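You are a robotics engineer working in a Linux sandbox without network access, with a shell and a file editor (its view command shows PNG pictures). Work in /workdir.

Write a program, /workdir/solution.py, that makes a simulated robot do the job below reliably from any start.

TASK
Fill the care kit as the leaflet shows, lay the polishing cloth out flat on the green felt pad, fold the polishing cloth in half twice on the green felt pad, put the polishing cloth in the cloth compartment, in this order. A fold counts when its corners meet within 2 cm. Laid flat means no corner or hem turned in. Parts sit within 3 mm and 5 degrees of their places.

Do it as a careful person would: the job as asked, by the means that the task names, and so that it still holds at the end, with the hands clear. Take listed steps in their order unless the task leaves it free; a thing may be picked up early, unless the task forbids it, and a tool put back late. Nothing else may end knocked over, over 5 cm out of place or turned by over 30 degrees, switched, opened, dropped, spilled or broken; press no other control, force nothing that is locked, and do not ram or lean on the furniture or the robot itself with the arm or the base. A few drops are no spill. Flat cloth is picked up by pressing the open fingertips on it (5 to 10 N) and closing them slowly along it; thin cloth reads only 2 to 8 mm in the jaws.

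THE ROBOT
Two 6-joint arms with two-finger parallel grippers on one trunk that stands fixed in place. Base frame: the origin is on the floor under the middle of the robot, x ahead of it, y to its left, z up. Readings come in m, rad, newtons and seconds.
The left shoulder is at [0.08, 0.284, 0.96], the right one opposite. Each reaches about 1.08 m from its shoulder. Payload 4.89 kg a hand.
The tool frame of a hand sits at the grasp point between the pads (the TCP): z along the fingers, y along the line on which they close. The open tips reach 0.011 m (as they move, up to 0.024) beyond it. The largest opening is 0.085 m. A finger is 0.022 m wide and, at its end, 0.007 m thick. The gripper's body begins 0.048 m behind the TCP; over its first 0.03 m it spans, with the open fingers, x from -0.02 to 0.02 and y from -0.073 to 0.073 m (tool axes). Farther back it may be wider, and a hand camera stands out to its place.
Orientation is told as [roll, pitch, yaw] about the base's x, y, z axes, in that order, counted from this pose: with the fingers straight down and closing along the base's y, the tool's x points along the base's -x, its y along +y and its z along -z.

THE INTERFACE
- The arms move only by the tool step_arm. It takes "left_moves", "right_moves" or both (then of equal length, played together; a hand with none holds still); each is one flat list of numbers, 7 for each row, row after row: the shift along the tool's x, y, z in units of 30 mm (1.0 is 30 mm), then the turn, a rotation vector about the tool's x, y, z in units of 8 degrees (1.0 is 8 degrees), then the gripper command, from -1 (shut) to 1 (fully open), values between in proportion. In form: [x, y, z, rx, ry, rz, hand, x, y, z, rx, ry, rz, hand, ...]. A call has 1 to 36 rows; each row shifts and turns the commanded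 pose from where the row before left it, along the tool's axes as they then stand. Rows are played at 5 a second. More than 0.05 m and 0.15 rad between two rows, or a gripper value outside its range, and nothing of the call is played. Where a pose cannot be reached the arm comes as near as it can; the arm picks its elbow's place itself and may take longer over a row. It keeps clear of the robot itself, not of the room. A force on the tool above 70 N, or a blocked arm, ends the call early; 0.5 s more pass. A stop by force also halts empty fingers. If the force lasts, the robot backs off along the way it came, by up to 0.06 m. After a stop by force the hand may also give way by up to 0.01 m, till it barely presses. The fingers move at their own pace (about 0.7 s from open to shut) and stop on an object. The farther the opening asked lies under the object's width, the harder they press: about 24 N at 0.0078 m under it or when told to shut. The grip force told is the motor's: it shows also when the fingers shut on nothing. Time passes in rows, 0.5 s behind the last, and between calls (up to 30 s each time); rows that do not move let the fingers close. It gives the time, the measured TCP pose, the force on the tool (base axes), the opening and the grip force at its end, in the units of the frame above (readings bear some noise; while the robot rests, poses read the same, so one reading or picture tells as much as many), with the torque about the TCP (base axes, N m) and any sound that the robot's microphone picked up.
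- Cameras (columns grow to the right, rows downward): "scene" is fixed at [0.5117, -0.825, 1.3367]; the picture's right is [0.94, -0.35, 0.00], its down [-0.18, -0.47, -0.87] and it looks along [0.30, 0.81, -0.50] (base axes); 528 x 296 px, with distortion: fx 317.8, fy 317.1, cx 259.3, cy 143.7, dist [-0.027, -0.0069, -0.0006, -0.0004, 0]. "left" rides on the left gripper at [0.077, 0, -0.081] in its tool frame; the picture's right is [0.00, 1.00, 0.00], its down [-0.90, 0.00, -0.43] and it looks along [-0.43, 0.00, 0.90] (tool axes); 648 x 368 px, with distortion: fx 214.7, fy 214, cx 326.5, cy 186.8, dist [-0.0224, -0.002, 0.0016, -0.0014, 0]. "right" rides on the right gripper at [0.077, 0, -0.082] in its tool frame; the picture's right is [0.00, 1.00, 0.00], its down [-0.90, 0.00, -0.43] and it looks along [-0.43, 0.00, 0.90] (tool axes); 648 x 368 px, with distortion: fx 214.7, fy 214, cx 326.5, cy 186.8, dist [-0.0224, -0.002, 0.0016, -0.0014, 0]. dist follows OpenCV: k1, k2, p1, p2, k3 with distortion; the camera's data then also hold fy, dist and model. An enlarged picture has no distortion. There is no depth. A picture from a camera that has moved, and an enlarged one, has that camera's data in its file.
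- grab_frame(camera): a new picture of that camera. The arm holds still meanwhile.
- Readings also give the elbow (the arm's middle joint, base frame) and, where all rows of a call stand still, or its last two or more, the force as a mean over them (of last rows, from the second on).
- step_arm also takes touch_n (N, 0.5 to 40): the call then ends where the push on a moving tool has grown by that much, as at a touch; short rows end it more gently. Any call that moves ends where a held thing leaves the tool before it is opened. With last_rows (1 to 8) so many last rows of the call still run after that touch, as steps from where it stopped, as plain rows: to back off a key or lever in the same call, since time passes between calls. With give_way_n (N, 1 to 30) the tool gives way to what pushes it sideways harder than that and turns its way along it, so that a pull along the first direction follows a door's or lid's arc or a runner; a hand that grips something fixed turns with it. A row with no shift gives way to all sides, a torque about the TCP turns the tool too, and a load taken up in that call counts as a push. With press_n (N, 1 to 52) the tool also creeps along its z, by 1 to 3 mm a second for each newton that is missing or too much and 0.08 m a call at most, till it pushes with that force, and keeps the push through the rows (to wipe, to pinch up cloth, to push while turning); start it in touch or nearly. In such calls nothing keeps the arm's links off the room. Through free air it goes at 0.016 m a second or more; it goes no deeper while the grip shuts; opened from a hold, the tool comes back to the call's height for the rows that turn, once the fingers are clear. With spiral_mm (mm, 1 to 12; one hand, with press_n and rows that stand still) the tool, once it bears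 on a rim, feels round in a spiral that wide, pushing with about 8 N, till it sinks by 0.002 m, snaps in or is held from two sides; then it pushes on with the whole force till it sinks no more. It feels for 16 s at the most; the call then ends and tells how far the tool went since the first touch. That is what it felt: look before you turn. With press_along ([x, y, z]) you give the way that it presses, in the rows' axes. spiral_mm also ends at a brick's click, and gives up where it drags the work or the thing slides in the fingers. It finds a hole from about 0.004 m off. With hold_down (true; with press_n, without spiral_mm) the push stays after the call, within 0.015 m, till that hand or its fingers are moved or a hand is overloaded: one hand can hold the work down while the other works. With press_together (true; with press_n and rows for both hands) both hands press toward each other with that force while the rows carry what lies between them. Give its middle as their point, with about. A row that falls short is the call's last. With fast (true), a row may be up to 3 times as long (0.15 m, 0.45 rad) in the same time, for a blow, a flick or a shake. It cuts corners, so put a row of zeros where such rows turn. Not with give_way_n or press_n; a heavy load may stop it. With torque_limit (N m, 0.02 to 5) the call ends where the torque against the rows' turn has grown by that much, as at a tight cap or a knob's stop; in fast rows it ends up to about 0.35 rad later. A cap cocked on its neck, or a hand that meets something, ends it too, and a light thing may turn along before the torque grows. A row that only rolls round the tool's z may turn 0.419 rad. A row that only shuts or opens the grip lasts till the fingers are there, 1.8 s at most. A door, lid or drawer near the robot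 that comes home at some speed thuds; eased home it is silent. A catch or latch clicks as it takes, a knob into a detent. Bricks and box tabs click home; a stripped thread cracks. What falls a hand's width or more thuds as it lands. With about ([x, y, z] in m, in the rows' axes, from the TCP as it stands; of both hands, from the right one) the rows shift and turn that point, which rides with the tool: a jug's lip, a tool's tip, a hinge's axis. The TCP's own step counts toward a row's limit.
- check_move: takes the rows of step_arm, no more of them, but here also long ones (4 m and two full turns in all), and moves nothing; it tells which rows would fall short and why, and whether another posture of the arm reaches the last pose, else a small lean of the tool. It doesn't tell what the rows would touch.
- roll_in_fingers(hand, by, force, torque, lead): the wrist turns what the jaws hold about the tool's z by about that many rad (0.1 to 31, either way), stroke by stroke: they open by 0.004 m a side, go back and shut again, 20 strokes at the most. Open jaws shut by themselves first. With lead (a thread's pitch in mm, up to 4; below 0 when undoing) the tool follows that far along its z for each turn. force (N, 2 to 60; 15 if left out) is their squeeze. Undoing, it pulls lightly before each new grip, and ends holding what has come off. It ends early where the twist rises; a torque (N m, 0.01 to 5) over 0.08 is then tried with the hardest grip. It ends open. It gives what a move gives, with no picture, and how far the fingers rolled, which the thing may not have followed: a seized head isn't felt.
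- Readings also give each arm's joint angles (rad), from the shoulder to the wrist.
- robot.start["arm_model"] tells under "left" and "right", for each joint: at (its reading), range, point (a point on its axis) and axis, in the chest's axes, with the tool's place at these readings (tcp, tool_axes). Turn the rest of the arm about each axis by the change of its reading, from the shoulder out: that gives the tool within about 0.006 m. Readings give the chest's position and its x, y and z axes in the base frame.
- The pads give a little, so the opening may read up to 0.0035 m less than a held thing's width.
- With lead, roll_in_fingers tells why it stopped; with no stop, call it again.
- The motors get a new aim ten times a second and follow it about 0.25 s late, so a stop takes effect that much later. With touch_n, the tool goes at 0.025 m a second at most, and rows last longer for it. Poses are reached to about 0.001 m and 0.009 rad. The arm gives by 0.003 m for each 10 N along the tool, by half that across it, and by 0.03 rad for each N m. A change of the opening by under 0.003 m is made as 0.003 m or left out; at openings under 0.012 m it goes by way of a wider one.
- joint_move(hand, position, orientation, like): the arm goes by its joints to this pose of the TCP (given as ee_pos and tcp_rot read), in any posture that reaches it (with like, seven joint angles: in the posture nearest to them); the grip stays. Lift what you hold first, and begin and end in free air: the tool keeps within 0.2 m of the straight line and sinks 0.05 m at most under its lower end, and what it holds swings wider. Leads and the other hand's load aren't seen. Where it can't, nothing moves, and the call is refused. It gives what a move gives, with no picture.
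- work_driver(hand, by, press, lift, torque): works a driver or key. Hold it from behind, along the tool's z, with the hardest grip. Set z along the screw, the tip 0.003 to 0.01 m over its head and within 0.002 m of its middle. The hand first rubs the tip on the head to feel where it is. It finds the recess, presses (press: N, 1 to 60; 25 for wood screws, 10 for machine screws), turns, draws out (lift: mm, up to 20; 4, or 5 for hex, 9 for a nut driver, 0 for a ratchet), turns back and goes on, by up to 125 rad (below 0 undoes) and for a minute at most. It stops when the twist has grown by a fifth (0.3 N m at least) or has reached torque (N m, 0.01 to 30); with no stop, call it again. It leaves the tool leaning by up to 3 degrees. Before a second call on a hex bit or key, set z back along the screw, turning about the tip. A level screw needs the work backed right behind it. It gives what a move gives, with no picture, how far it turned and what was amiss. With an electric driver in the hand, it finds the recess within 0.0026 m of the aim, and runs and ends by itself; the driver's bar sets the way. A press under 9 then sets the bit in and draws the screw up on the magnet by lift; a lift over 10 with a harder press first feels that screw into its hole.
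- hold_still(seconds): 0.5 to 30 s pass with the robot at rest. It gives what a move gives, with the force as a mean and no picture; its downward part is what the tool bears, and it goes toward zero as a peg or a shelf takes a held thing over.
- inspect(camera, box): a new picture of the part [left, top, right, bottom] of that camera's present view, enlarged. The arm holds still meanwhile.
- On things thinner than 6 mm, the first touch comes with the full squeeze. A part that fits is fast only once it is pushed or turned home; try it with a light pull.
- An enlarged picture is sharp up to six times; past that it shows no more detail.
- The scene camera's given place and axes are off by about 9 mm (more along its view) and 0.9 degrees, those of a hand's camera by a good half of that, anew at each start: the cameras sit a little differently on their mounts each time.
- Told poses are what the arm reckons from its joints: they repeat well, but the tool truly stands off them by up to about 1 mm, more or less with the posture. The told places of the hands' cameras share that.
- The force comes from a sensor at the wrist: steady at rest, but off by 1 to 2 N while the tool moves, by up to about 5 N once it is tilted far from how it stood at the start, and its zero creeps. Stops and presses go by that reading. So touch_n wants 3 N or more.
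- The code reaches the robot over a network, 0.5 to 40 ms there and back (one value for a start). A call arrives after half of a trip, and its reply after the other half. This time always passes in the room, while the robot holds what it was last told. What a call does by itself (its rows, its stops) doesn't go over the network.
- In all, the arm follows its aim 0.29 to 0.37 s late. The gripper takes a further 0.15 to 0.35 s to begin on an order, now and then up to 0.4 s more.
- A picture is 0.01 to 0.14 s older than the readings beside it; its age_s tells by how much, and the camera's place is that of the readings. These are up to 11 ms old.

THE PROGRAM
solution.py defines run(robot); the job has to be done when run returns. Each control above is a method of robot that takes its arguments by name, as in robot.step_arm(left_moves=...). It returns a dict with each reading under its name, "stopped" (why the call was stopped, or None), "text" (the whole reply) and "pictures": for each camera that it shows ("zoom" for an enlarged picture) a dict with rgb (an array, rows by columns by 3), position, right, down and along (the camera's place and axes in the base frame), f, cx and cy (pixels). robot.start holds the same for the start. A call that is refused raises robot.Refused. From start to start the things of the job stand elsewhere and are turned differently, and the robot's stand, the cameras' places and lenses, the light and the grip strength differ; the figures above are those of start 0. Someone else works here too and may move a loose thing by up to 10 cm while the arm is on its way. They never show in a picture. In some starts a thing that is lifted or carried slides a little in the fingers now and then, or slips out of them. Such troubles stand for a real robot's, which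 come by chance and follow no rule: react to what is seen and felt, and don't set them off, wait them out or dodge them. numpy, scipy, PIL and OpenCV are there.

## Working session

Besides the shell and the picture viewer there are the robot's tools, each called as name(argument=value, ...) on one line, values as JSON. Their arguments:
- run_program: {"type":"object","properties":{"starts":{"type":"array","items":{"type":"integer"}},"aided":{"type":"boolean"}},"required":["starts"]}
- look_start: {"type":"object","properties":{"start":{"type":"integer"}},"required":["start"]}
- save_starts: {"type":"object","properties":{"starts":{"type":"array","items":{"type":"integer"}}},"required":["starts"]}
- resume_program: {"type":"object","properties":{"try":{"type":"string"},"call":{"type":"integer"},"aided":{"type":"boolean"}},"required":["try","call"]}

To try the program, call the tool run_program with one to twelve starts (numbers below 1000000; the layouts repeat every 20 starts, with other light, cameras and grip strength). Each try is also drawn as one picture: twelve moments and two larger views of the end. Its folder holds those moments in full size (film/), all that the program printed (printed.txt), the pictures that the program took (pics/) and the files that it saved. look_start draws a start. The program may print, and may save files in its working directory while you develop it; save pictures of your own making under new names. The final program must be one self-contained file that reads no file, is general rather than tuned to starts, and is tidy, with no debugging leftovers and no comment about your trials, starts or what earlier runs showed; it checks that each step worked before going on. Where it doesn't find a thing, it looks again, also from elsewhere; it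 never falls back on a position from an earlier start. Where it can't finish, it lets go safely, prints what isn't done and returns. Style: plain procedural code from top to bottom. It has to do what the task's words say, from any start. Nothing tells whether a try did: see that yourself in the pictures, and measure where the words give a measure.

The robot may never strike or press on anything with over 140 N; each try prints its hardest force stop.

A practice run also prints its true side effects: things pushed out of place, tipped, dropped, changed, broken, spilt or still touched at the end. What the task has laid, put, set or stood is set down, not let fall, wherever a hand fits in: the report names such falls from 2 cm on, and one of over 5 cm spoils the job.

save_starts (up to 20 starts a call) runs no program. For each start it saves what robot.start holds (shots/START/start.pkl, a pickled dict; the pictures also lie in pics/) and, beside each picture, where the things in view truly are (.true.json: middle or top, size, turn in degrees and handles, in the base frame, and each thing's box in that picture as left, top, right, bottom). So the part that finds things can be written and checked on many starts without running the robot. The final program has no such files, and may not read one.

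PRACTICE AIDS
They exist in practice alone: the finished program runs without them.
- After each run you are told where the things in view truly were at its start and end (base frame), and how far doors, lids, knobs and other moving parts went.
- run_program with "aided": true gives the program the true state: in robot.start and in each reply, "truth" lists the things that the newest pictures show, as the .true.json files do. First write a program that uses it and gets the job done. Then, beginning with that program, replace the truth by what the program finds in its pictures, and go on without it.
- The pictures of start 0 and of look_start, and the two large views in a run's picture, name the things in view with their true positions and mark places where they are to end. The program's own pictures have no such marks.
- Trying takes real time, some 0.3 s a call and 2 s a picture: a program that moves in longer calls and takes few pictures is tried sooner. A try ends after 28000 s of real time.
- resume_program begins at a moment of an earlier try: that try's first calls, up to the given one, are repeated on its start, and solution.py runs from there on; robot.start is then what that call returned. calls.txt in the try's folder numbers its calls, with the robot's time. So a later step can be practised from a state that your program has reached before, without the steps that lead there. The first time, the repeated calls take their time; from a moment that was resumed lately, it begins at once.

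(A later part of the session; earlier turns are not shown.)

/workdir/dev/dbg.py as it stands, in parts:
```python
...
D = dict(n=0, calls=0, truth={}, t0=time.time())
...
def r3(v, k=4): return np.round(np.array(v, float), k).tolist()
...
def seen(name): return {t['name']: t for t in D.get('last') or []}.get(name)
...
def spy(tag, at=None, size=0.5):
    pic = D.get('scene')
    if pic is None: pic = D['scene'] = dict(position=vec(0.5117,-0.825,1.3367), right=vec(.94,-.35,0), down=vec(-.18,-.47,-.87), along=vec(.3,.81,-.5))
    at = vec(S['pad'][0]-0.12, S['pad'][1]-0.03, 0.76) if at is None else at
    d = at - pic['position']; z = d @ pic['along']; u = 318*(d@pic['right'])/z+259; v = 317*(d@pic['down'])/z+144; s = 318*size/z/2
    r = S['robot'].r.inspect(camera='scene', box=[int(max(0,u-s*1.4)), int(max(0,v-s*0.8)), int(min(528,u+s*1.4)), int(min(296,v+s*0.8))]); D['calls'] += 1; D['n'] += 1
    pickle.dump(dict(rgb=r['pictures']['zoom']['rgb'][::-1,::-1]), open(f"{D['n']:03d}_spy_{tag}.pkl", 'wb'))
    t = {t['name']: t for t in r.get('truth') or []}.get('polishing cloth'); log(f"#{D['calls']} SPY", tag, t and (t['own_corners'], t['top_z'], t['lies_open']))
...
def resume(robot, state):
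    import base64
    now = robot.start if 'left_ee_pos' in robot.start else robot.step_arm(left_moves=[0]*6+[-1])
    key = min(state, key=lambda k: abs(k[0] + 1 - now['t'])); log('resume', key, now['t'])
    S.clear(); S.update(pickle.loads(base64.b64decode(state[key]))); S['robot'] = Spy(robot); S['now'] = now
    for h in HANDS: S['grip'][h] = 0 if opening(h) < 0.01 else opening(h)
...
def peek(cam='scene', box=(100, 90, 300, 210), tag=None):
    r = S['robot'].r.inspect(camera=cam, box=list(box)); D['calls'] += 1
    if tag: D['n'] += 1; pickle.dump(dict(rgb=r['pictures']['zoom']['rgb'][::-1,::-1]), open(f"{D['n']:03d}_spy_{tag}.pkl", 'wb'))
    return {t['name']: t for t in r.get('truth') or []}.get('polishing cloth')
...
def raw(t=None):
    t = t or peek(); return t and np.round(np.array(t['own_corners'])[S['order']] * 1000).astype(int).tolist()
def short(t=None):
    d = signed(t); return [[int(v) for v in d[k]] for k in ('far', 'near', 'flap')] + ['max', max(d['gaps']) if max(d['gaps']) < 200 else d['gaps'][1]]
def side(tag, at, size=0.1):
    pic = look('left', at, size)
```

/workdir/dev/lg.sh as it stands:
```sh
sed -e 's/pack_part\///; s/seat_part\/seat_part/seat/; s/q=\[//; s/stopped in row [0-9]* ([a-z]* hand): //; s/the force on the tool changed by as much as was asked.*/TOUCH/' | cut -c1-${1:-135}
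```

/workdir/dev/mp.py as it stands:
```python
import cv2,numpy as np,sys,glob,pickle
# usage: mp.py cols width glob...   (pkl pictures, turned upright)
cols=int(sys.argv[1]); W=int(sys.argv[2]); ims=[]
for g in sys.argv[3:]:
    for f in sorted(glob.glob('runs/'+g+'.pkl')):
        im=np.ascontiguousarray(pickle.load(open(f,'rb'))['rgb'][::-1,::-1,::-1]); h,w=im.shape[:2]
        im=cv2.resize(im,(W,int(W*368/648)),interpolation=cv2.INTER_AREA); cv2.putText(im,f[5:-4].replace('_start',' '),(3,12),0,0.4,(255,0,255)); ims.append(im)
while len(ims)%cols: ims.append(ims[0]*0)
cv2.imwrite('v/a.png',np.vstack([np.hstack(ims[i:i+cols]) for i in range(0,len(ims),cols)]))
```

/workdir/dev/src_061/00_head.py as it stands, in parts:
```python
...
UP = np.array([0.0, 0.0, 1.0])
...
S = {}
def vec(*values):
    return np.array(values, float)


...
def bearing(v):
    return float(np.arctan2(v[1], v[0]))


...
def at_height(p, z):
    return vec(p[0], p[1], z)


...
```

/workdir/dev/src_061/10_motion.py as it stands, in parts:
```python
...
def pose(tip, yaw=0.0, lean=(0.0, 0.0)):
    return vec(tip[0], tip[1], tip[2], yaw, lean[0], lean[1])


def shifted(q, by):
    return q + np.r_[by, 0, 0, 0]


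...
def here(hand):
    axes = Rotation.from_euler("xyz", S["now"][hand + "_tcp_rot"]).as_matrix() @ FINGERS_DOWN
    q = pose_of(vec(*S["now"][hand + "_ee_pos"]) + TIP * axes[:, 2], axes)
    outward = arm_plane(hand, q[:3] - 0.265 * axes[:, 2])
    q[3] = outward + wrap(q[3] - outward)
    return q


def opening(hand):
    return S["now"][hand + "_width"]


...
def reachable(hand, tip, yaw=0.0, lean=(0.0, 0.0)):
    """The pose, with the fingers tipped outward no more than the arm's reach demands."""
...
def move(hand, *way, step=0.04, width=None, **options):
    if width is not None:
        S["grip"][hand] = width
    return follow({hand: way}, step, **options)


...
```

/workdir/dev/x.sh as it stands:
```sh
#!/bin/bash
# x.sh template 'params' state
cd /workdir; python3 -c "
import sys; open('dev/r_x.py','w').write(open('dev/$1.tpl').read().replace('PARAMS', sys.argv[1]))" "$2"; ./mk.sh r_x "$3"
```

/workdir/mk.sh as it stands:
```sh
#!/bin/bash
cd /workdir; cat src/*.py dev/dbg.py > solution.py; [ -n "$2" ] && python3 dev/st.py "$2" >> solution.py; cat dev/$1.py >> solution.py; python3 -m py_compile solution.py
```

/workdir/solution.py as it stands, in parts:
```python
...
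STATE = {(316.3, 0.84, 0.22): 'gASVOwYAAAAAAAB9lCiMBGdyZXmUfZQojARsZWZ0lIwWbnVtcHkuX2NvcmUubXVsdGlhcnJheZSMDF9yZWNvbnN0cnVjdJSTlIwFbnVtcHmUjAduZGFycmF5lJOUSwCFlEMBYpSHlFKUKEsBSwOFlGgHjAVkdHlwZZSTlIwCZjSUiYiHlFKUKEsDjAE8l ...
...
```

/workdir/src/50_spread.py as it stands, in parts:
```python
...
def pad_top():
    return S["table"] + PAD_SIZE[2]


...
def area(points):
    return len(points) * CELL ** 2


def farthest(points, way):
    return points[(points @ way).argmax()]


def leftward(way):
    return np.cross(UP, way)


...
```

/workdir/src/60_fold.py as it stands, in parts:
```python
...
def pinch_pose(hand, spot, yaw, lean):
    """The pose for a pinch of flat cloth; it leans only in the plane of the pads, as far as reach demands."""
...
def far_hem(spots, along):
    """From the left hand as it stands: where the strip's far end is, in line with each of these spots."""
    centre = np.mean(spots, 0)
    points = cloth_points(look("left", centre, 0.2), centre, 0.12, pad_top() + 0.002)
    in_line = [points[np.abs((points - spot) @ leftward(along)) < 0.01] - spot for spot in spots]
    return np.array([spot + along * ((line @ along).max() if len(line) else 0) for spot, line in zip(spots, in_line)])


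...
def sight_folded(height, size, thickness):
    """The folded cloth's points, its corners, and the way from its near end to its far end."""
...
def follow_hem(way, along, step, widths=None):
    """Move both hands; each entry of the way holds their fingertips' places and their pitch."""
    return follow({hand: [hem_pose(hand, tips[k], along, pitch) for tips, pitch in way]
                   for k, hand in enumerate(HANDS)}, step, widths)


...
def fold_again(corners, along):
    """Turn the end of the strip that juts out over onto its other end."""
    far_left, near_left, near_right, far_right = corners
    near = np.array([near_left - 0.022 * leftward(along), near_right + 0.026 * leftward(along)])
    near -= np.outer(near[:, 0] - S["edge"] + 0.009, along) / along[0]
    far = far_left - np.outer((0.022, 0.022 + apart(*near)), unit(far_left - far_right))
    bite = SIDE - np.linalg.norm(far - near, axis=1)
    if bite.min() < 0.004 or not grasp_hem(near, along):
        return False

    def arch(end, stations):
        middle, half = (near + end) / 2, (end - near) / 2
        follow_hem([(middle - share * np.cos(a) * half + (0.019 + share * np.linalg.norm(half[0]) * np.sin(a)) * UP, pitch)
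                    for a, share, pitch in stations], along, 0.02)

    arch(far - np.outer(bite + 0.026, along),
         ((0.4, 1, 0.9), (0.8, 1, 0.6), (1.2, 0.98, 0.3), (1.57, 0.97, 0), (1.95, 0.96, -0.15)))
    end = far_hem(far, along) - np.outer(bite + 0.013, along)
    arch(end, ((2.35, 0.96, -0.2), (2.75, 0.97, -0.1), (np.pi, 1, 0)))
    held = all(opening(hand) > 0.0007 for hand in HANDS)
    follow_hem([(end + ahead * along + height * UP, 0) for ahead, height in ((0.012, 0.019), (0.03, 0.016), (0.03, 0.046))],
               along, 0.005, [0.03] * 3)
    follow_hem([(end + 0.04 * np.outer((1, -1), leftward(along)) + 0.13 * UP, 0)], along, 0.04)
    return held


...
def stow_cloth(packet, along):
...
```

resume_program(try="062_start80", call=180, aided=true)

```text
start 80: the program ran to its end; ended at 368 s after 28 calls; force stops 0; side effects: none; picture: runs/073_start80/film.png
truly, at the start (base frame, m): cork block middle [0.742, -0.123, 0.755], turned 178.0 degrees; wax tin middle [0.687, -0.008, 0.756], turned -85.0 degrees; wax brush middle [0.757, -0.22, 0.77], turned -63.0 degrees; oil bottle middle [0.757, -0.307, 0.786], turned -105.0 degrees; yellow wax stick middle [0.7, -0.277, 0.771], turned -88.0 degrees; red wax stick middle [0.686, -0.15, 0.771], turned 168.0 degrees; black wax stick middle [0.776, -0.425, 0.771], turned 149.0 degrees; polishing cloth middle [0.948, 0.533, 0.757], its own corners [[0.846, 0.575, 0.741], [0.845, 0.498, 0.75], [1.034, 0.529, 0.741], [0.968, 0.628, 0.742]], 30% lying open; green felt pad top [0.845, 0.215, 0.743], turned -90.0 degrees; cloth compartment top [0.912, -0.1, 0.746], turned -90.0 degrees
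truly, at the end (base frame, m): cork block middle [0.882, -0.237, 0.761], turned 90.0 degrees; wax tin middle [0.969, -0.239, 0.762], turned -84.0 degrees; wax brush middle [0.971, -0.302, 0.776], turned -63.0 degrees; oil bottle middle [0.915, -0.302, 0.792], turned -104.0 degrees; yellow wax stick middle [0.835, -0.28, 0.777], turned -88.0 degrees; red wax stick middle [0.835, -0.318, 0.777], turned 168.0 degrees; black wax stick middle [0.869, -0.299, 0.777], turned 149.0 degrees; polishing cloth middle [0.915, -0.094, 0.749], its own corners [[0.84, -0.024, 0.748], [0.843, -0.03, 0.751], [0.851, -0.021, 0.747], [0.843, -0.027, 0.747]], 27% lying open; green felt pad top [0.845, 0.215, 0.743], turned -90.0 degrees; cloth compartment top [0.912, -0.098, 0.746], turned -90.0 degrees; care kit tray middle [0.912, -0.168, 0.757], turned -90.0 degrees; leaflet middle [1.145, -0.18, 0.873], turned -94.0 degrees
[[-1, 6, 0], [4, -1, -2], [8, 0, 1], 'max', 12]
grasp 0.048 [[0, 6, 0], [10, -5, 0], [-3, 2, 2], 'max', 11]
grasp 0.0039 [[0, 5, 0], [9, -6, 0], [-2, 2, 2], 'max', 11]
lay 0.0039 [[766, -43, 780], [771, -40, 784], [770, -34, 793], [760, -50, 784]]
lay 0.0039 [[801, -24, 749], [804, -26, 750], [807, -21, 759], [798, -30, 753]]
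lay 0.0039 [[840, -24, 748], [843, -27, 747], [851, -22, 747], [842, -30, 751]]
lay 0.0219 [[840, -24, 748], [843, -27, 747], [851, -21, 747], [843, -30, 751]]
True [[-3, 6, -3], [-8, -6, 0], [6, 3, -2], 'max', 13]
```

```bash
cd /workdir; python3 dev/mp.py 3 500 '073_start80/00[3-9]*'
```

```text
(no output)
```

View /workdir/v/a.png

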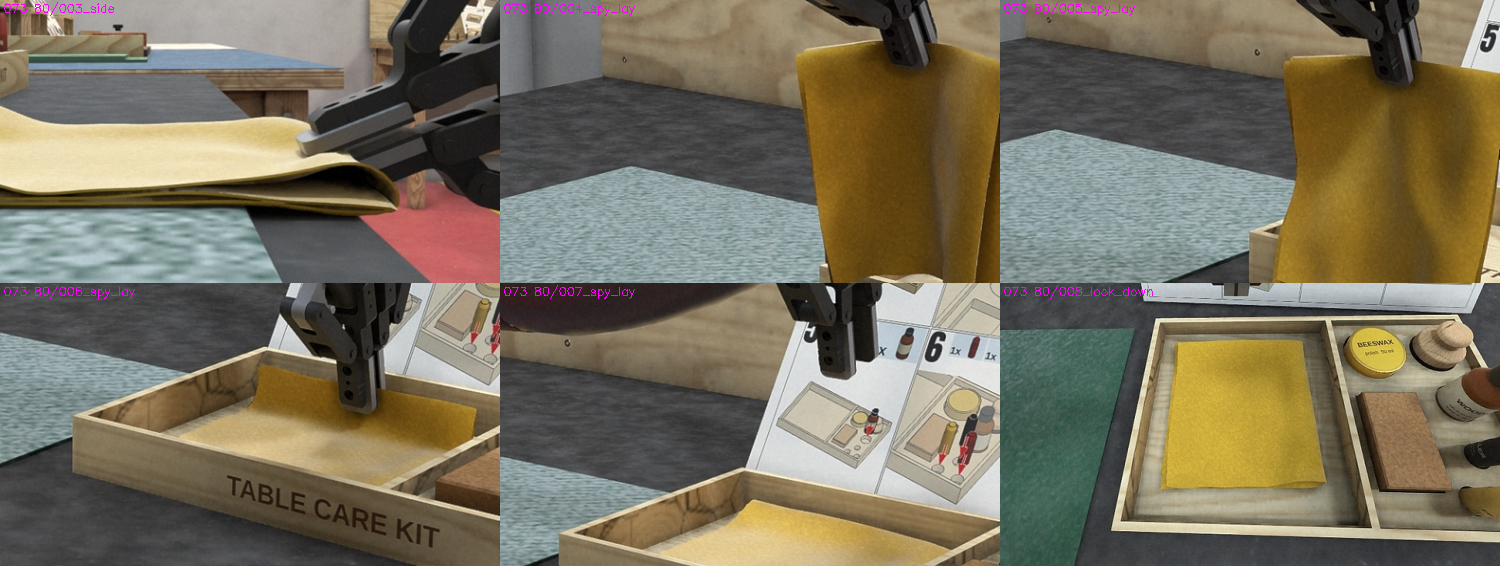

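```bash
cd /workdir
python3 - <<'E'
s=open('src/60_fold.py').read()
s=s.replace("((0.4, 1, 0.9), (0.8, 1, 0.6), (1.2, 0.98, 0.3), (1.57, 0.97, 0), (1.95, 0.96, -0.15)))","((0.4, 0.98, 0.9), (0.8, 0.94, 0.6), (1.2, 0.9, 0.3), (1.57, 0.88, 0), (1.95, 0.88, -0.15)))")
s=s.replace("((2.35, 0.96, -0.2), (2.75, 0.97, -0.1), (np.pi, 1, 0)))","((2.35, 0.9, -0.2), (2.75, 0.95, -0.1), (np.pi, 1, 0)))")
open('src/60_fold.py','w').write(s)
E
cat > dev/x3.tpl <<'E'

_follow = follow
def follow(ways, *a, **k):
    out = _follow(ways, *a, **k); w = [f.name for f in traceback.extract_stack()]
    if D.get('on') and 'fold_again' in w and 'grasp_hem' not in w:
        spy('fold', vec(S['edge'] + 0.2, here('right')[1] + 0.05, 0.79), 0.22); print('fold', opening('right'), short())
    return out
def run(robot):
    resume(robot, STATE); PARAMS
    p, c, along = sight_folded(0.26, 0.44, 0.002); print(short()); D['on'] = 1
    print(fold_again(c, along))
    p, c, along = sight_folded(0.22, 0.36, 0.005); print('packet', short(), np.ptp(p @ along), np.ptp(p @ leftward(along)), area(p))
    stow_cloth(p, along); print('end', short())
E
dev/x.sh x3 'pass' 062_start83/strip.state; echo ok
```

```text
ok
```

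resume_program(try="062_start83", call=176, aided=true)

```text
start 83: the program crashed; ended at 437 s after 57 calls; force stops 0; side effects: none; picture: runs/074_start83/film.png
truly, at the start (base frame, m): cork block middle [0.653, -0.134, 0.755], turned -90.0 degrees; wax tin middle [0.653, -0.056, 0.756], turned 169.0 degrees; wax brush middle [0.694, -0.377, 0.77], turned 8.0 degrees; oil bottle middle [0.668, -0.221, 0.786], turned -110.0 degrees; yellow wax stick middle [0.636, -0.363, 0.771], turned -131.0 degrees; red wax stick middle [0.735, -0.537, 0.771], turned -172.0 degrees; black wax stick middle [0.673, -0.459, 0.771], turned -133.0 degrees; polishing cloth middle [0.787, 0.511, 0.757], its own corners [[0.694, 0.546, 0.741], [0.695, 0.467, 0.749], [0.872, 0.515, 0.741], [0.86, 0.607, 0.743]], 28% lying open; green felt pad top [0.795, 0.165, 0.743], turned -90.0 degrees; cloth compartment top [0.862, -0.15, 0.746], turned -90.0 degrees; care kit tray middle [0.862, -0.22, 0.757], turned -90.0 degrees
truly, at the end (base frame, m): cork block middle [0.832, -0.287, 0.761], turned -89.0 degrees; wax tin middle [0.92, -0.287, 0.762], turned 169.0 degrees; wax brush middle [0.921, -0.353, 0.776], turned 8.0 degrees; oil bottle middle [0.865, -0.353, 0.792], turned -110.0 degrees; yellow wax stick middle [0.786, -0.33, 0.777], turned -131.0 degrees; red wax stick middle [0.785, -0.369, 0.777], turned -172.0 degrees; black wax stick middle [0.819, -0.349, 0.777], turned -132.0 degrees; polishing cloth middle [0.821, -0.137, 0.762], its own corners [[0.746, -0.137, 0.741], [0.778, -0.129, 0.777], [0.819, -0.06, 0.76], [0.716, -0.073, 0.741]], 33% lying open; green felt pad top [0.795, 0.165, 0.743], turned -90.0 degrees; cloth compartment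 top [0.862, -0.149, 0.746], turned -90.0 degrees; care kit tray middle [0.862, -0.219, 0.757], turned -90.0 degrees; leaflet middle [1.102, -0.262, 0.873], turned -83.0 degrees
[[-1, 6, 2], [-6, -1, 4], [-288, -2, -21], 'max', 7]
fold 0.0027 [[-1, 6, 2], [-6, -1, 4], [-288, -2, -21], 'max', 7]
fold 0.0027 [[-2, 7, 3], [1, 8, 1], [-114, -4, 133], 'max', 177]
fold 0.03 [[-2, 7, 3], [1, 8, 1], [-114, -4, 133], 'max', 177]
fold 0.03 [[-2, 7, 3], [1, 8, 1], [-114, -4, 133], 'max', 177]
True
packet [[-1, 5, 0], [3, 9, -1], [16, -3, 0], 'max', 18] 0.15134831717031216 0.15303353914582704 0.022136
Traceback (most recent call last):
  File "solution.py", line 1660, in run
    stow_cloth(p, along); print('end', short())
    ~~~~~~~~~~^^^^^^^^^^
  File "solution.py", line 1518, in stow_cloth
    raise Stuck("the cloth does not lie within its compartment")
<run_path>.Stuck: the cloth does not lie within its compartment
```

```bash
cd /workdir; ls runs/074_start83; python3 dev/mp.py 3 500 '074_start83/0*'
```

```text
001_look_down.pkl
002_spy_fold.pkl
003_far_hem.pkl
004_spy_fold.pkl
005_spy_fold.pkl
006_spy_fold.pkl
007_look_down.pkl
008_look_down.pkl
009_look_down.pkl
010_look_down.pkl
011_look_down.pkl
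calls.txt
film
film.png
log.txt
pics
printed.txt
solution.py
```

View /workdir/v/a.png

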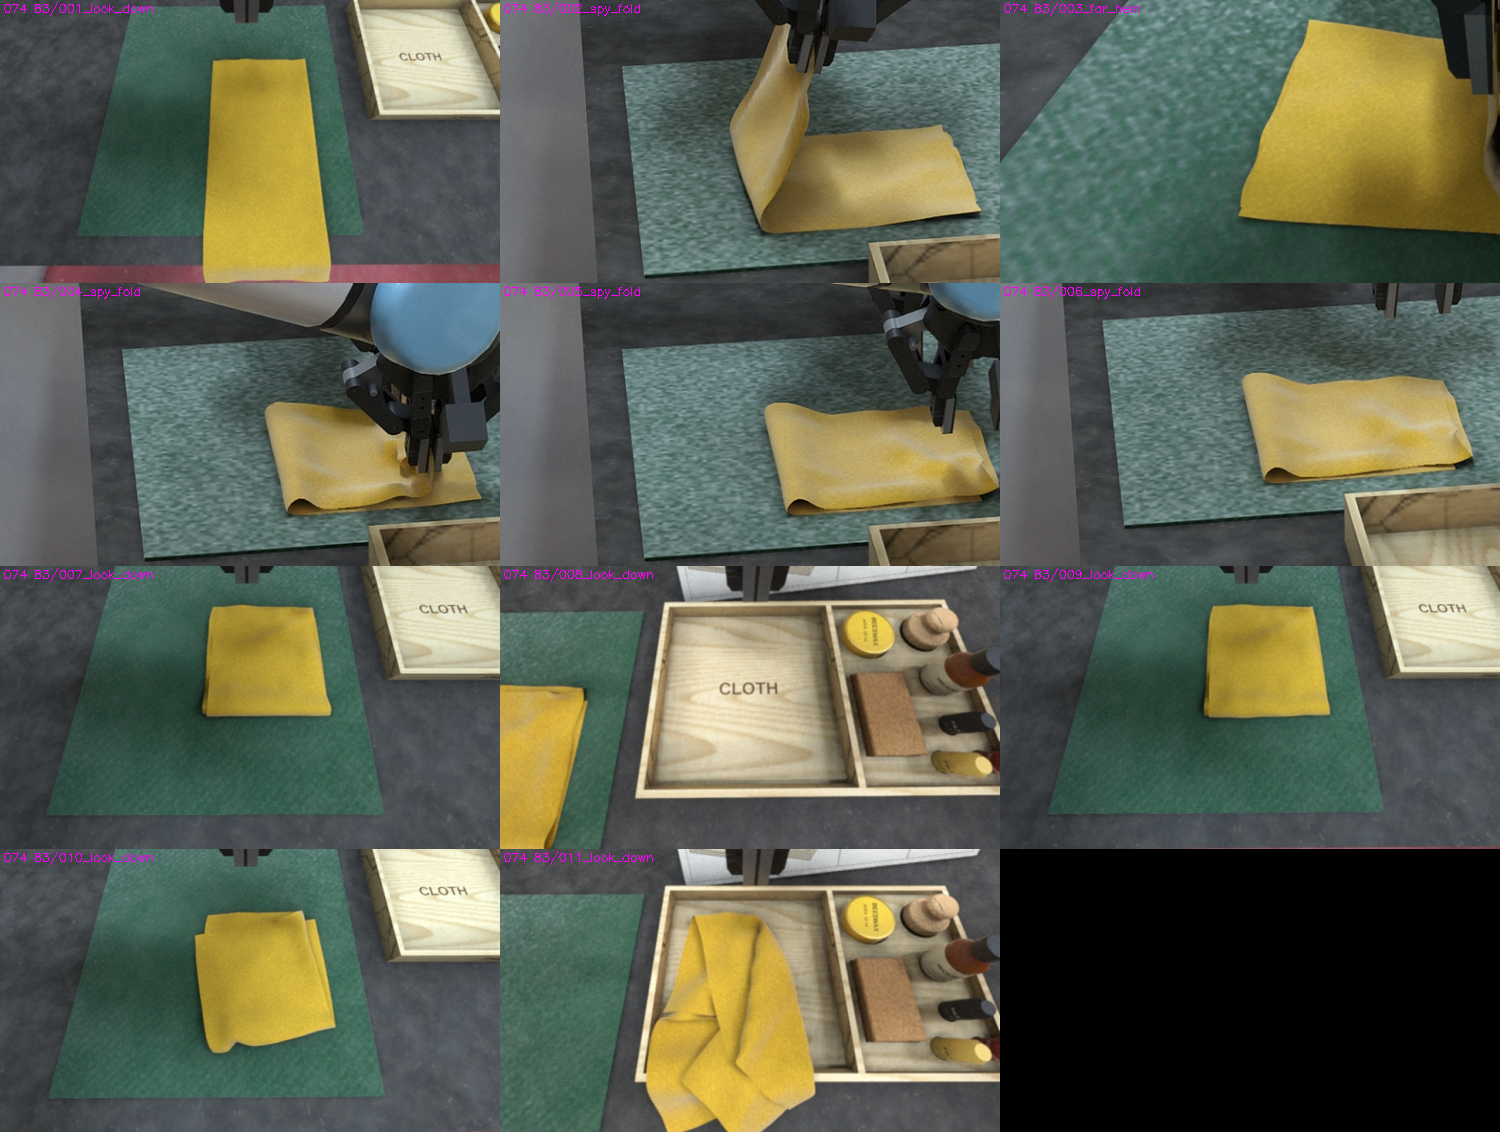

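```bash
cd /workdir; grep -A0 "slide_to_edge\|cloth (" runs/074_start83/log.txt | dev/lg.sh 170; grep slide_to runs/073_start80/log.txt | dev/lg.sh 150
```

```text
   cloth ([[0.857, 0.185, 0.746], [0.858, 0.179, 0.744], [0.572, 0.181, 0.722], [0.566, 0.18, 0.726]], 0.754, 0.49) [6, 7, 286, 287, 292, 293]
--
   cloth ([[0.849, 0.183, 0.747], [0.851, 0.176, 0.744], [0.736, 0.171, 0.878], [0.737, 0.179, 0.879]], 0.879, 0.28) [8, 8, 173, 173, 177, 177]
--
   cloth ([[0.85, 0.182, 0.744], [0.851, 0.177, 0.744], [0.865, 0.172, 0.745], [0.868, 0.181, 0.744]], 0.761, 0.27) [5, 10, 15, 17, 18, 18]
--
#21 t=331.3 stow_cloth/slide_to_edge r 0.7295, 0.1087, 0.7675, 0.01, -0.002, -0.002] F=[-0.2, -0.2, -0.6] w=0.0399  
#22 t=332.9 stow_cloth/slide_to_edge r 0.7311, 0.1097, 0.7525, 0.009, 0.0049, 0.007] F=[2.1, 0.0, 6.3] w=0.0403  
#23 t=334.2 stow_cloth/slide_to_edge r 0.7308, 0.1089, 0.7514, 0.009, 0.0049, 0.007] F=[-0.5, 0.2, -0.8] w=0.0399 TOUCH
#24 t=340.2 stow_cloth/slide_to_edge r 0.5862, 0.1079, 0.7461, 0.009, -0.0029, -0.009] F=[0.2, 0.0, -0.7] w=0.0399  
#25 t=341.8 stow_cloth/slide_to_edge r 0.5859, 0.1085, 0.8062, 0.009, -0.0029, -0.009] F=[-0.1, 0.1, -1.0] w=0.0399  
--
   cloth ([[0.849, 0.182, 0.745], [0.847, 0.177, 0.744], [0.866, 0.174, 0.745], [0.869, 0.181, 0.744]], 0.758, 0.27) [5, 8, 19, 19, 20, 22]
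--
#33 t=368.0 stow_cloth/slide_to_edge r 0.7271, 0.1094, 0.7679, 0.014, 0.0, -0.002] F=[-0.4, 0.1, -0.2] w=0.0399  
#34 t=370.5 stow_cloth/slide_to_edge r 0.7279, 0.1096, 0.749, 0.014, 0.0, 0.0] F=[0.3, 0.2, 0.6] w=0.0399  
#35 t=371.7 stow_cloth/slide_to_edge r 0.7278, 0.109, 0.748, 0.014, 0.0, -0.002] F=[0.0, 0.3, 1.4] w=0.0399 TOUCH
#36 t=377.5 stow_cloth/slide_to_edge r 0.5884, 0.1084, 0.7424, 0.006, 0.002, 0.007] F=[0.2, 0.3, -0.3] w=0.0399  
#37 t=379.1 stow_cloth/slide_to_edge r 0.5881, 0.1083, 0.8024, 0.006, 0.002, 0.007] F=[-0.5, 0.0, -0.6] w=0.0399  
--
   cloth ([[0.807, 0.187, 0.745], [0.805, 0.181, 0.744], [0.798, 0.201, 0.746], [0.828, 0.186, 0.744]], 0.764, 0.29) [6, 17, 21, 21, 24, 34]
--
#45 t=403.1 stow_cloth/slide_to_edge r 0.6819, 0.1102, 0.7681, 0.077, -0.002, -0.0002] F=[-0.1, -0.3, -0.2] w=0.0403  
#46 t=404.7 stow_cloth/slide_to_edge r 0.6821, 0.1099, 0.7477, 0.077, 0.0001, -0.001] F=[-0.3, -0.1, 0.1] w=0.0403  
#47 t=406.1 stow_cloth/slide_to_edge r 0.6821, 0.11, 0.7453, 0.077, 0.0001, -0.001] F=[-0.3, -0.5, 0.8] w=0.0403 TOUCH
#48 t=410.6 stow_cloth/slide_to_edge r 0.5884, 0.1098, 0.7413, 0.005, 0.006, 0.005] F=[1.2, 0.0, 3.1] w=0.0403  
#49 t=412.1 stow_cloth/slide_to_edge r 0.5879, 0.1103, 0.7991, 0.005, 0.002, 0.005] F=[0.1, -0.2, -0.6] w=0.0403  
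--
   cloth ([[0.746, -0.137, 0.741], [0.778, -0.129, 0.777], [0.819, -0.06, 0.76], [0.716, -0.073, 0.741]], 0.79, 0.33) [49, 71, 82, 91, 106, 108]
#5 t=327.6 slide_to_edge r 0.7853, 0.1171, 0.7667, 0.016, 0.003, -0.003] F=[-0.1, -0.5, 0.5] w=0.0399  
#6 t=329.2 slide_to_edge r 0.7829, 0.1185, 0.7494, 0.016, -0.009, -0.0011] F=[-0.5, -0.5, 2.4] w=0.0399  
#7 t=330.6 slide_to_edge r 0.7831, 0.1188, 0.7477, 0.025, -0.0041, 0.0029] F=[-0.5, -0.7, 1.7] w=0.0405 TOUCH
#8 t=336.7 slide_to_edge r 0.6397, 0.119, 0.7431, -0.0, 0.005, -0.003] F=[1.5, 0.1, 4.8] w=0.0405  
#9 t=338.2 slide_to_edge r 0.639, 0.1196, 0.8014, -0.0, 0.0, -0.003] F=[0.3, -0.1, -0.1] w=0.0399  
```

```bash
cd /workdir
grep -n "PIC 007" runs/074_start83/log.txt; sed -n '190,196p' runs/074_start83/calls.txt | cut -c1-100; cat dev/st.py
cat > dev/x4.tpl <<'E'

def run(robot):
    resume(robot, STATE); back = 0.012; force = 8; width = 0.04; PARAMS
    points, c, along = sight_folded(0.22, 0.36, 0.005); print(short())
    across = leftward(along)
    middle = ((points @ across).max() + (points @ across).min()) / 2
    spot = farthest(points[np.abs(points @ across - middle) < 0.001], -along) + back * along
    def watch(x): move('left', pose(vec(x, c[1][1] + 0.06, 0.80), -1.57, (0, -1.1)))
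    q = pinch_pose("right", at_height(spot, pad_top()), bearing(along), 0)
    move("right", reachable("right", q[:3] + 0.1 * UP, q[3], q[4:]), shifted(q, 0.025 * UP), width=width)
    watch(spot[0] - 0.03); side('a', here('right')[:3] - 0.02 * UP, 0.12)
    move("right", shifted(q, 0.005 * UP), step=0.004)
    move("right", here('right'), here('right'), press_n=force)
    for k in range(5):
        side('a', here('right')[:3], 0.12); print(r3(here('right')[:3]), S['now']['right_wrist_force'], raw(seen('polishing cloth')) if seen('polishing cloth') else None)
        if k < 4: move('right', shifted(here('right'), -0.025 * along), step=0.006, press_n=force)
    move("right", shifted(here("right"), 0.06 * UP), step=0.015); print(short(peek()))
E
```

```text
27:#17 PIC 007_look_down left
190 315.9 s inspect
191 319.6 s step_arm
192 322.6 s step_arm
193 322.6 s inspect
194 326.4 s step_arm
195 328.6 s step_arm
196 328.6 s inspect
import sys,glob,pickle,base64,re,os
out={}
for g in sys.argv[1].split():
    for f in glob.glob('runs/'+g):
        tag=os.path.basename(f)[:-6]; log=open(os.path.dirname(f)+'/log.txt').read()
        head=log[:log.index('STATE '+tag)]
        t=float(re.findall(r' t=([\d.]+) ',head)[-1]); s=pickle.load(open(f,'rb'))
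        out[(t,round(float(s['pad'][0]),2),round(float(s['pad'][1]),2))]=base64.b64encode(pickle.dumps(s)).decode()
print('STATE =',out)
```

```bash
cd /workdir; dev/x.sh x4 'pass' 062_start83/strip.state; echo ok
```

```text
ok
```

resume_program(try="074_start83", call=193, aided=true)

```text
start 83: the program ran to its end; ended at 350 s after 19 calls; force stops 0; side effects: none; picture: runs/075_start83/film.png
truly, at the start (base frame, m): cork block middle [0.653, -0.134, 0.755], turned -90.0 degrees; wax tin middle [0.653, -0.056, 0.756], turned 169.0 degrees; wax brush middle [0.694, -0.377, 0.77], turned 8.0 degrees; oil bottle middle [0.668, -0.221, 0.786], turned -110.0 degrees; yellow wax stick middle [0.636, -0.363, 0.771], turned -131.0 degrees; red wax stick middle [0.735, -0.537, 0.771], turned -172.0 degrees; black wax stick middle [0.673, -0.459, 0.771], turned -133.0 degrees; polishing cloth middle [0.787, 0.511, 0.757], its own corners [[0.694, 0.546, 0.741], [0.695, 0.467, 0.749], [0.872, 0.515, 0.741], [0.86, 0.607, 0.743]], 28% lying open; green felt pad top [0.795, 0.165, 0.743], turned -90.0 degrees; cloth compartment top [0.862, -0.15, 0.746], turned -90.0 degrees; care kit tray middle [0.862, -0.22, 0.757], turned -90.0 degrees
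truly, at the end (base frame, m): cork block middle [0.832, -0.287, 0.761], turned -89.0 degrees; wax tin middle [0.92, -0.287, 0.762], turned 169.0 degrees; wax brush middle [0.921, -0.353, 0.776], turned 8.0 degrees; oil bottle middle [0.865, -0.353, 0.792], turned -110.0 degrees; yellow wax stick middle [0.786, -0.33, 0.777], turned -131.0 degrees; red wax stick middle [0.785, -0.369, 0.777], turned -172.0 degrees; black wax stick middle [0.819, -0.349, 0.777], turned -132.0 degrees; polishing cloth middle [0.71, 0.11, 0.746], its own corners [[0.776, 0.178, 0.745], [0.776, 0.172, 0.744], [0.765, 0.19, 0.747], [0.797, 0.173, 0.744]], 28% lying open; green felt pad top [0.795, 0.165, 0.743], turned -90.0 degrees; cloth compartment top [0.862, -0.149, 0.746], turned -90.0 degrees; care kit tray middle [0.862, -0.219, 0.757], turned -90.0 degrees
[[-1, 5, 0], [3, 9, -1], [16, -3, 0], 'max', 18]
[0.7288, 0.1095, 0.7469] [0.8, -1.1, 8.3] [[850, 182, 745], [870, 181, 744], [866, 178, 745], [850, 177, 744]]
[0.7054, 0.1092, 0.7442] [2.2, 0.6, 6.1] [[845, 181, 744], [865, 178, 744], [841, 191, 748], [845, 176, 744]]
[0.681, 0.1089, 0.7438] [4.2, -0.6, 7.6] [[826, 178, 744], [847, 173, 744], [818, 188, 747], [826, 173, 744]]
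[0.6558, 0.1081, 0.7438] [3.7, -0.2, 6.7] [[800, 178, 745], [821, 173, 744], [792, 188, 747], [801, 173, 744]]
[0.6312, 0.1079, 0.7438] [4.3, 0.3, 9.0] [[776, 178, 745], [797, 173, 744], [765, 190, 747], [776, 172, 744]]
[[0, 6, 1], [32, -17, -3], [5, 6, 1], 'max', 36]
```

```bash
cd /workdir; python3 dev/mp.py 3 500 '075_start83/00[2-9]*'
```

```text
(no output)
```

View /workdir/v/a.png

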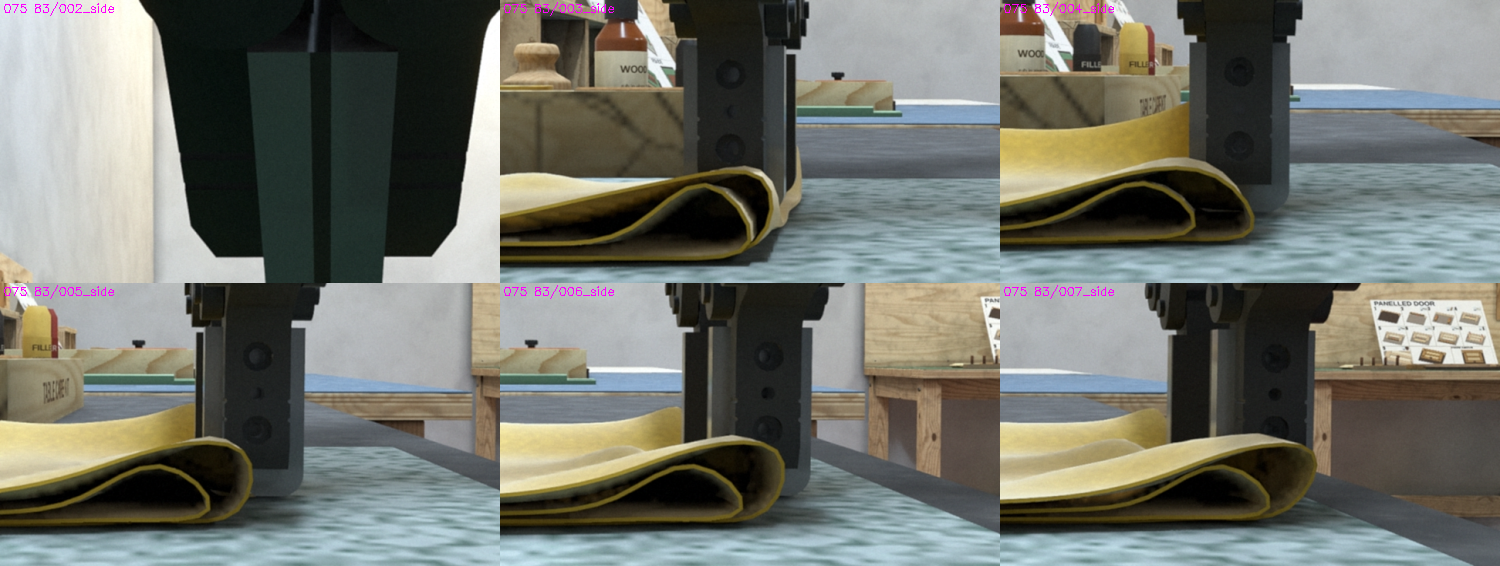

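```bash
cd /workdir
python3 - <<'E'
s=open('src/60_fold.py').read()
a=s.index('    def arch(end, stations):'); b=s.index('    held = all(opening(hand) > 0.0007')
s=s[:a]+'''    def arch(end, stations):
        follow_hem([(near + share * (end - near) + height * UP, pitch) for share, height, pitch in stations], along, 0.02)

    arch(far - np.outer(bite + 0.02, along),
         ((0.03, 0.045, 0.9), (0.15, 0.075, 0.55), (0.32, 0.085, 0.2), (0.5, 0.08, 0), (0.66, 0.07, -0.15)))
    end = far_hem(far, along) - np.outer(bite + 0.013, along)
    arch(end, ((0.85, 0.045, -0.2), (1, 0.019, 0)))
'''+s[b:]
open('src/60_fold.py','w').write(s)
E
cat > dev/x3.tpl <<'E'

_follow = follow
def follow(ways, *a, **k):
    out = _follow(ways, *a, **k); w = [f.name for f in traceback.extract_stack()]
    if D.get('on') and 'fold_again' in w and 'grasp_hem' not in w:
        spy('fold', vec(S['edge'] + 0.2, here('right')[1] + 0.03, 0.77), 0.17); print('fold', r3(here('left')[:3], 3), opening('right'), raw(peek(box=(60, 70, 330, 230))))
    return out
def run(robot):
    resume(robot, STATE); PARAMS
    p, c, along = sight_folded(0.26, 0.44, 0.002); print(short()); D['on'] = 1
    print(fold_again(c, along))
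    p, c, along = sight_folded(0.22, 0.36, 0.005); print('packet', short(), r3([(p @ along).min(), np.ptp(p @ along), np.ptp(p @ leftward(along)), area(p)]))
    move('left', pose(vec(c[1][0] - 0.03, c[1][1] + 0.06, 0.80), -1.57, (0, -1.1))); side('a', c[1] + (0.02, 0, 0), 0.12)
E
dev/x.sh x3 'pass' 062_start83/strip.state; echo ok
```

```text
ok
```

resume_program(try="062_start83", call=176, aided=true)

```text
start 83: the program ran to its end; ended at 314 s after 11 calls; force stops 0; side effects: none; picture: runs/076_start83/film.png
truly, at the start (base frame, m): cork block middle [0.653, -0.134, 0.755], turned -90.0 degrees; wax tin middle [0.653, -0.056, 0.756], turned 169.0 degrees; wax brush middle [0.694, -0.377, 0.77], turned 8.0 degrees; oil bottle middle [0.668, -0.221, 0.786], turned -110.0 degrees; yellow wax stick middle [0.636, -0.363, 0.771], turned -131.0 degrees; red wax stick middle [0.735, -0.537, 0.771], turned -172.0 degrees; black wax stick middle [0.673, -0.459, 0.771], turned -133.0 degrees; polishing cloth middle [0.787, 0.511, 0.757], its own corners [[0.694, 0.546, 0.741], [0.695, 0.467, 0.749], [0.872, 0.515, 0.741], [0.86, 0.607, 0.743]], 28% lying open; green felt pad top [0.795, 0.165, 0.743], turned -90.0 degrees; cloth compartment top [0.862, -0.15, 0.746], turned -90.0 degrees; care kit tray middle [0.862, -0.22, 0.757], turned -90.0 degrees
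truly, at the end (base frame, m): cork block middle [0.832, -0.287, 0.761], turned -89.0 degrees; wax tin middle [0.92, -0.287, 0.762], turned 169.0 degrees; wax brush middle [0.921, -0.353, 0.776], turned 8.0 degrees; oil bottle middle [0.865, -0.353, 0.792], turned -110.0 degrees; yellow wax stick middle [0.786, -0.33, 0.777], turned -131.0 degrees; red wax stick middle [0.785, -0.369, 0.777], turned -172.0 degrees; black wax stick middle [0.819, -0.349, 0.777], turned -132.0 degrees; polishing cloth middle [0.711, 0.113, 0.743], its own corners [[0.857, 0.185, 0.746], [0.858, 0.179, 0.744], [0.573, 0.18, 0.723], [0.566, 0.179, 0.726]], 49% lying open; green felt pad top [0.795, 0.165, 0.743], turned -90.0 degrees; cloth compartment top [0.862, -0.149, 0.746], turned -90.0 degrees; care kit tray middle [0.862, -0.219, 0.757], turned -90.0 degrees
[[-1, 6, 2], [-6, -1, 4], [-288, -2, -21], 'max', 7]
False
packet [[-1, 6, 2], [-7, -1, 3], [-288, -2, -20], 'max', 8] [0.5961, 0.2637, 0.1492, 0.0387]
```

```bash
cd /workdir; python3 dev/mp.py 3 500 '076_start83/00[234578]*'
```

```text
(no output)
```

View /workdir/v/a.png

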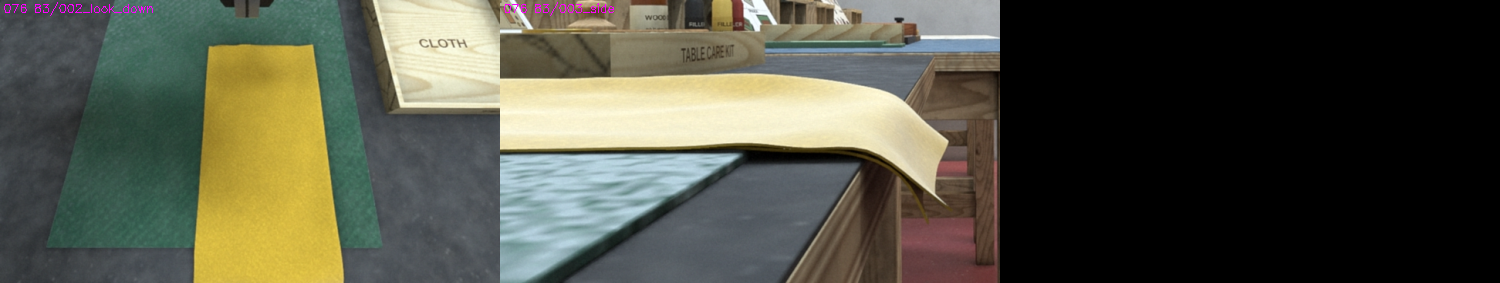

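```bash
cd /workdir; cut -c1-260 runs/076_start83/log.txt | head -14; cut -c1-200 runs/074_start83/log.txt | head -14
```

```text
resume (287.7, 0.79, 0.17) 287.7
#1 t=288.7 sight_folded/park r q=[0.5927, -0.3347, 0.9904, 0.003, 0.002, 0.002] F=[-0.6, -0.1, -1.0] w=0.03  
#2 t=289.5 sight_folded/look_down l q=[0.7679, 0.1297, 1.0006, -0.0, -0.004, 0.004] F=[-0.4, 0.7, -0.4] w=0.0  
#3 PIC 001_look_down left
   cloth ([[0.857, 0.185, 0.746], [0.858, 0.179, 0.744], [0.572, 0.181, 0.722], [0.566, 0.18, 0.726]], 0.754, 0.49) [6, 7, 286, 287, 292, 293]
   corners [[0.855, 0.186], [0.596, 0.183], [0.596, 0.034], [0.86, 0.041]] blunt 0.013 area 0.456
#4 t=295.4 grasp_hem/follow_hem l q=[0.6015, 0.1609, 0.7377, -1.6157, 1.0984, -0.1062] F=[-0.6, -3.1, -1.5] w=0.0559  
#4 t=295.4 grasp_hem/follow_hem r q=[0.6025, 0.0597, 0.7377, 1.8397, 1.0176, 0.5053] F=[-1.7, 1.7, 1.0] w=0.0559  
#5 t=299.0 grasp_hem/follow_hem l q=[0.5831, 0.1612, 0.7495, -1.6134, 1.0967, -0.1023] F=[0.0, -2.9, -1.4] w=0.0019  
#5 t=299.0 grasp_hem/follow_hem r q=[0.5831, 0.0601, 0.7489, 1.8339, 1.024, 0.5088] F=[0.7, 0.8, -0.2] w=0.008  
#6 t=302.0 grasp_hem/follow_hem l q=[0.582, 0.2608, 0.9233, -1.5724, 0.4016, -0.0993] F=[-0.3, -0.6, -1.1] w=0.0559  
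#6 t=302.0 grasp_hem/follow_hem r q=[0.5863, -0.0406, 0.9234, 1.6734, 0.3673, 0.4178] F=[-0.1, 0.6, -0.4] w=0.0562  
#7 t=305.8 sight_folded/park r q=[0.5915, -0.3339, 0.9907, -0.006, -0.0, -0.002] F=[-0.4, -0.2, -1.5] w=0.0562  
#8 t=309.5 sight_folded/look_down l q=[0.7719, 0.1301, 0.9598, 0.005, -0.003, -0.0] F=[0.3, 0.4, 0.3] w=0.0  
resume (287.7, 0.79, 0.17) 287.7
#1 t=288.7 sight_folded/park r q=[0.5929, -0.3348, 0.9903, 0.003, 0.002, 0.002] F=[-0.5, -0.3, -1.0] w=0.03  
#2 t=289.5 sight_folded/look_down l q=[0.7677, 0.1299, 1.0004, -0.0, -0.004, 0.003] F=[-0.1, 0.4, -0.5] w=0.0  
#3 PIC 001_look_down left
   cloth ([[0.857, 0.185, 0.746], [0.858, 0.179, 0.744], [0.572, 0.181, 0.722], [0.566, 0.18, 0.726]], 0.754, 0.49) [6, 7, 286, 287, 292, 293]
   corners [[0.855, 0.186], [0.596, 0.183], [0.597, 0.034], [0.86, 0.041]] blunt 0.013 area 0.455
#4 t=296.3 grasp_hem/follow_hem l q=[0.6016, 0.1599, 0.7378, -1.6178, 1.0952, -0.1083] F=[-0.4, -2.7, -1.9] w=0.0559  
#4 t=296.3 grasp_hem/follow_hem r q=[0.6024, 0.0596, 0.7378, 1.8359, 1.0222, 0.5052] F=[0.4, 0.6, -0.3] w=0.0559  
#5 t=304.3 grasp_hem/follow_hem l q=[0.5831, 0.161, 0.749, -1.6113, 1.101, -0.1003] F=[-0.1, -2.8, -1.5] w=0.0019  
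#5 t=304.3 grasp_hem/follow_hem r q=[0.5837, 0.0603, 0.7486, 1.8351, 1.0179, 0.5053] F=[0.5, 0.5, -0.2] w=0.0027  
#6 t=307.9 arch/follow_hem l q=[0.7325, 0.163, 0.8532, -1.5434, -0.1457, -0.1034] F=[0.4, -0.1, -0.2] w=0.0019  
#6 t=307.9 arch/follow_hem r q=[0.7368, 0.0613, 0.8536, 1.5595, -0.149, 0.3984] F=[-0.8, 0.6, -0.9] w=0.0027  
#7 SPY fold ([[0.849, 0.183, 0.747], [0.851, 0.176, 0.744], [0.736, 0.171, 0.878], [0.737, 0.179, 0.879]], 0.879, 0.28)
#8 PIC 003_far_hem left
```

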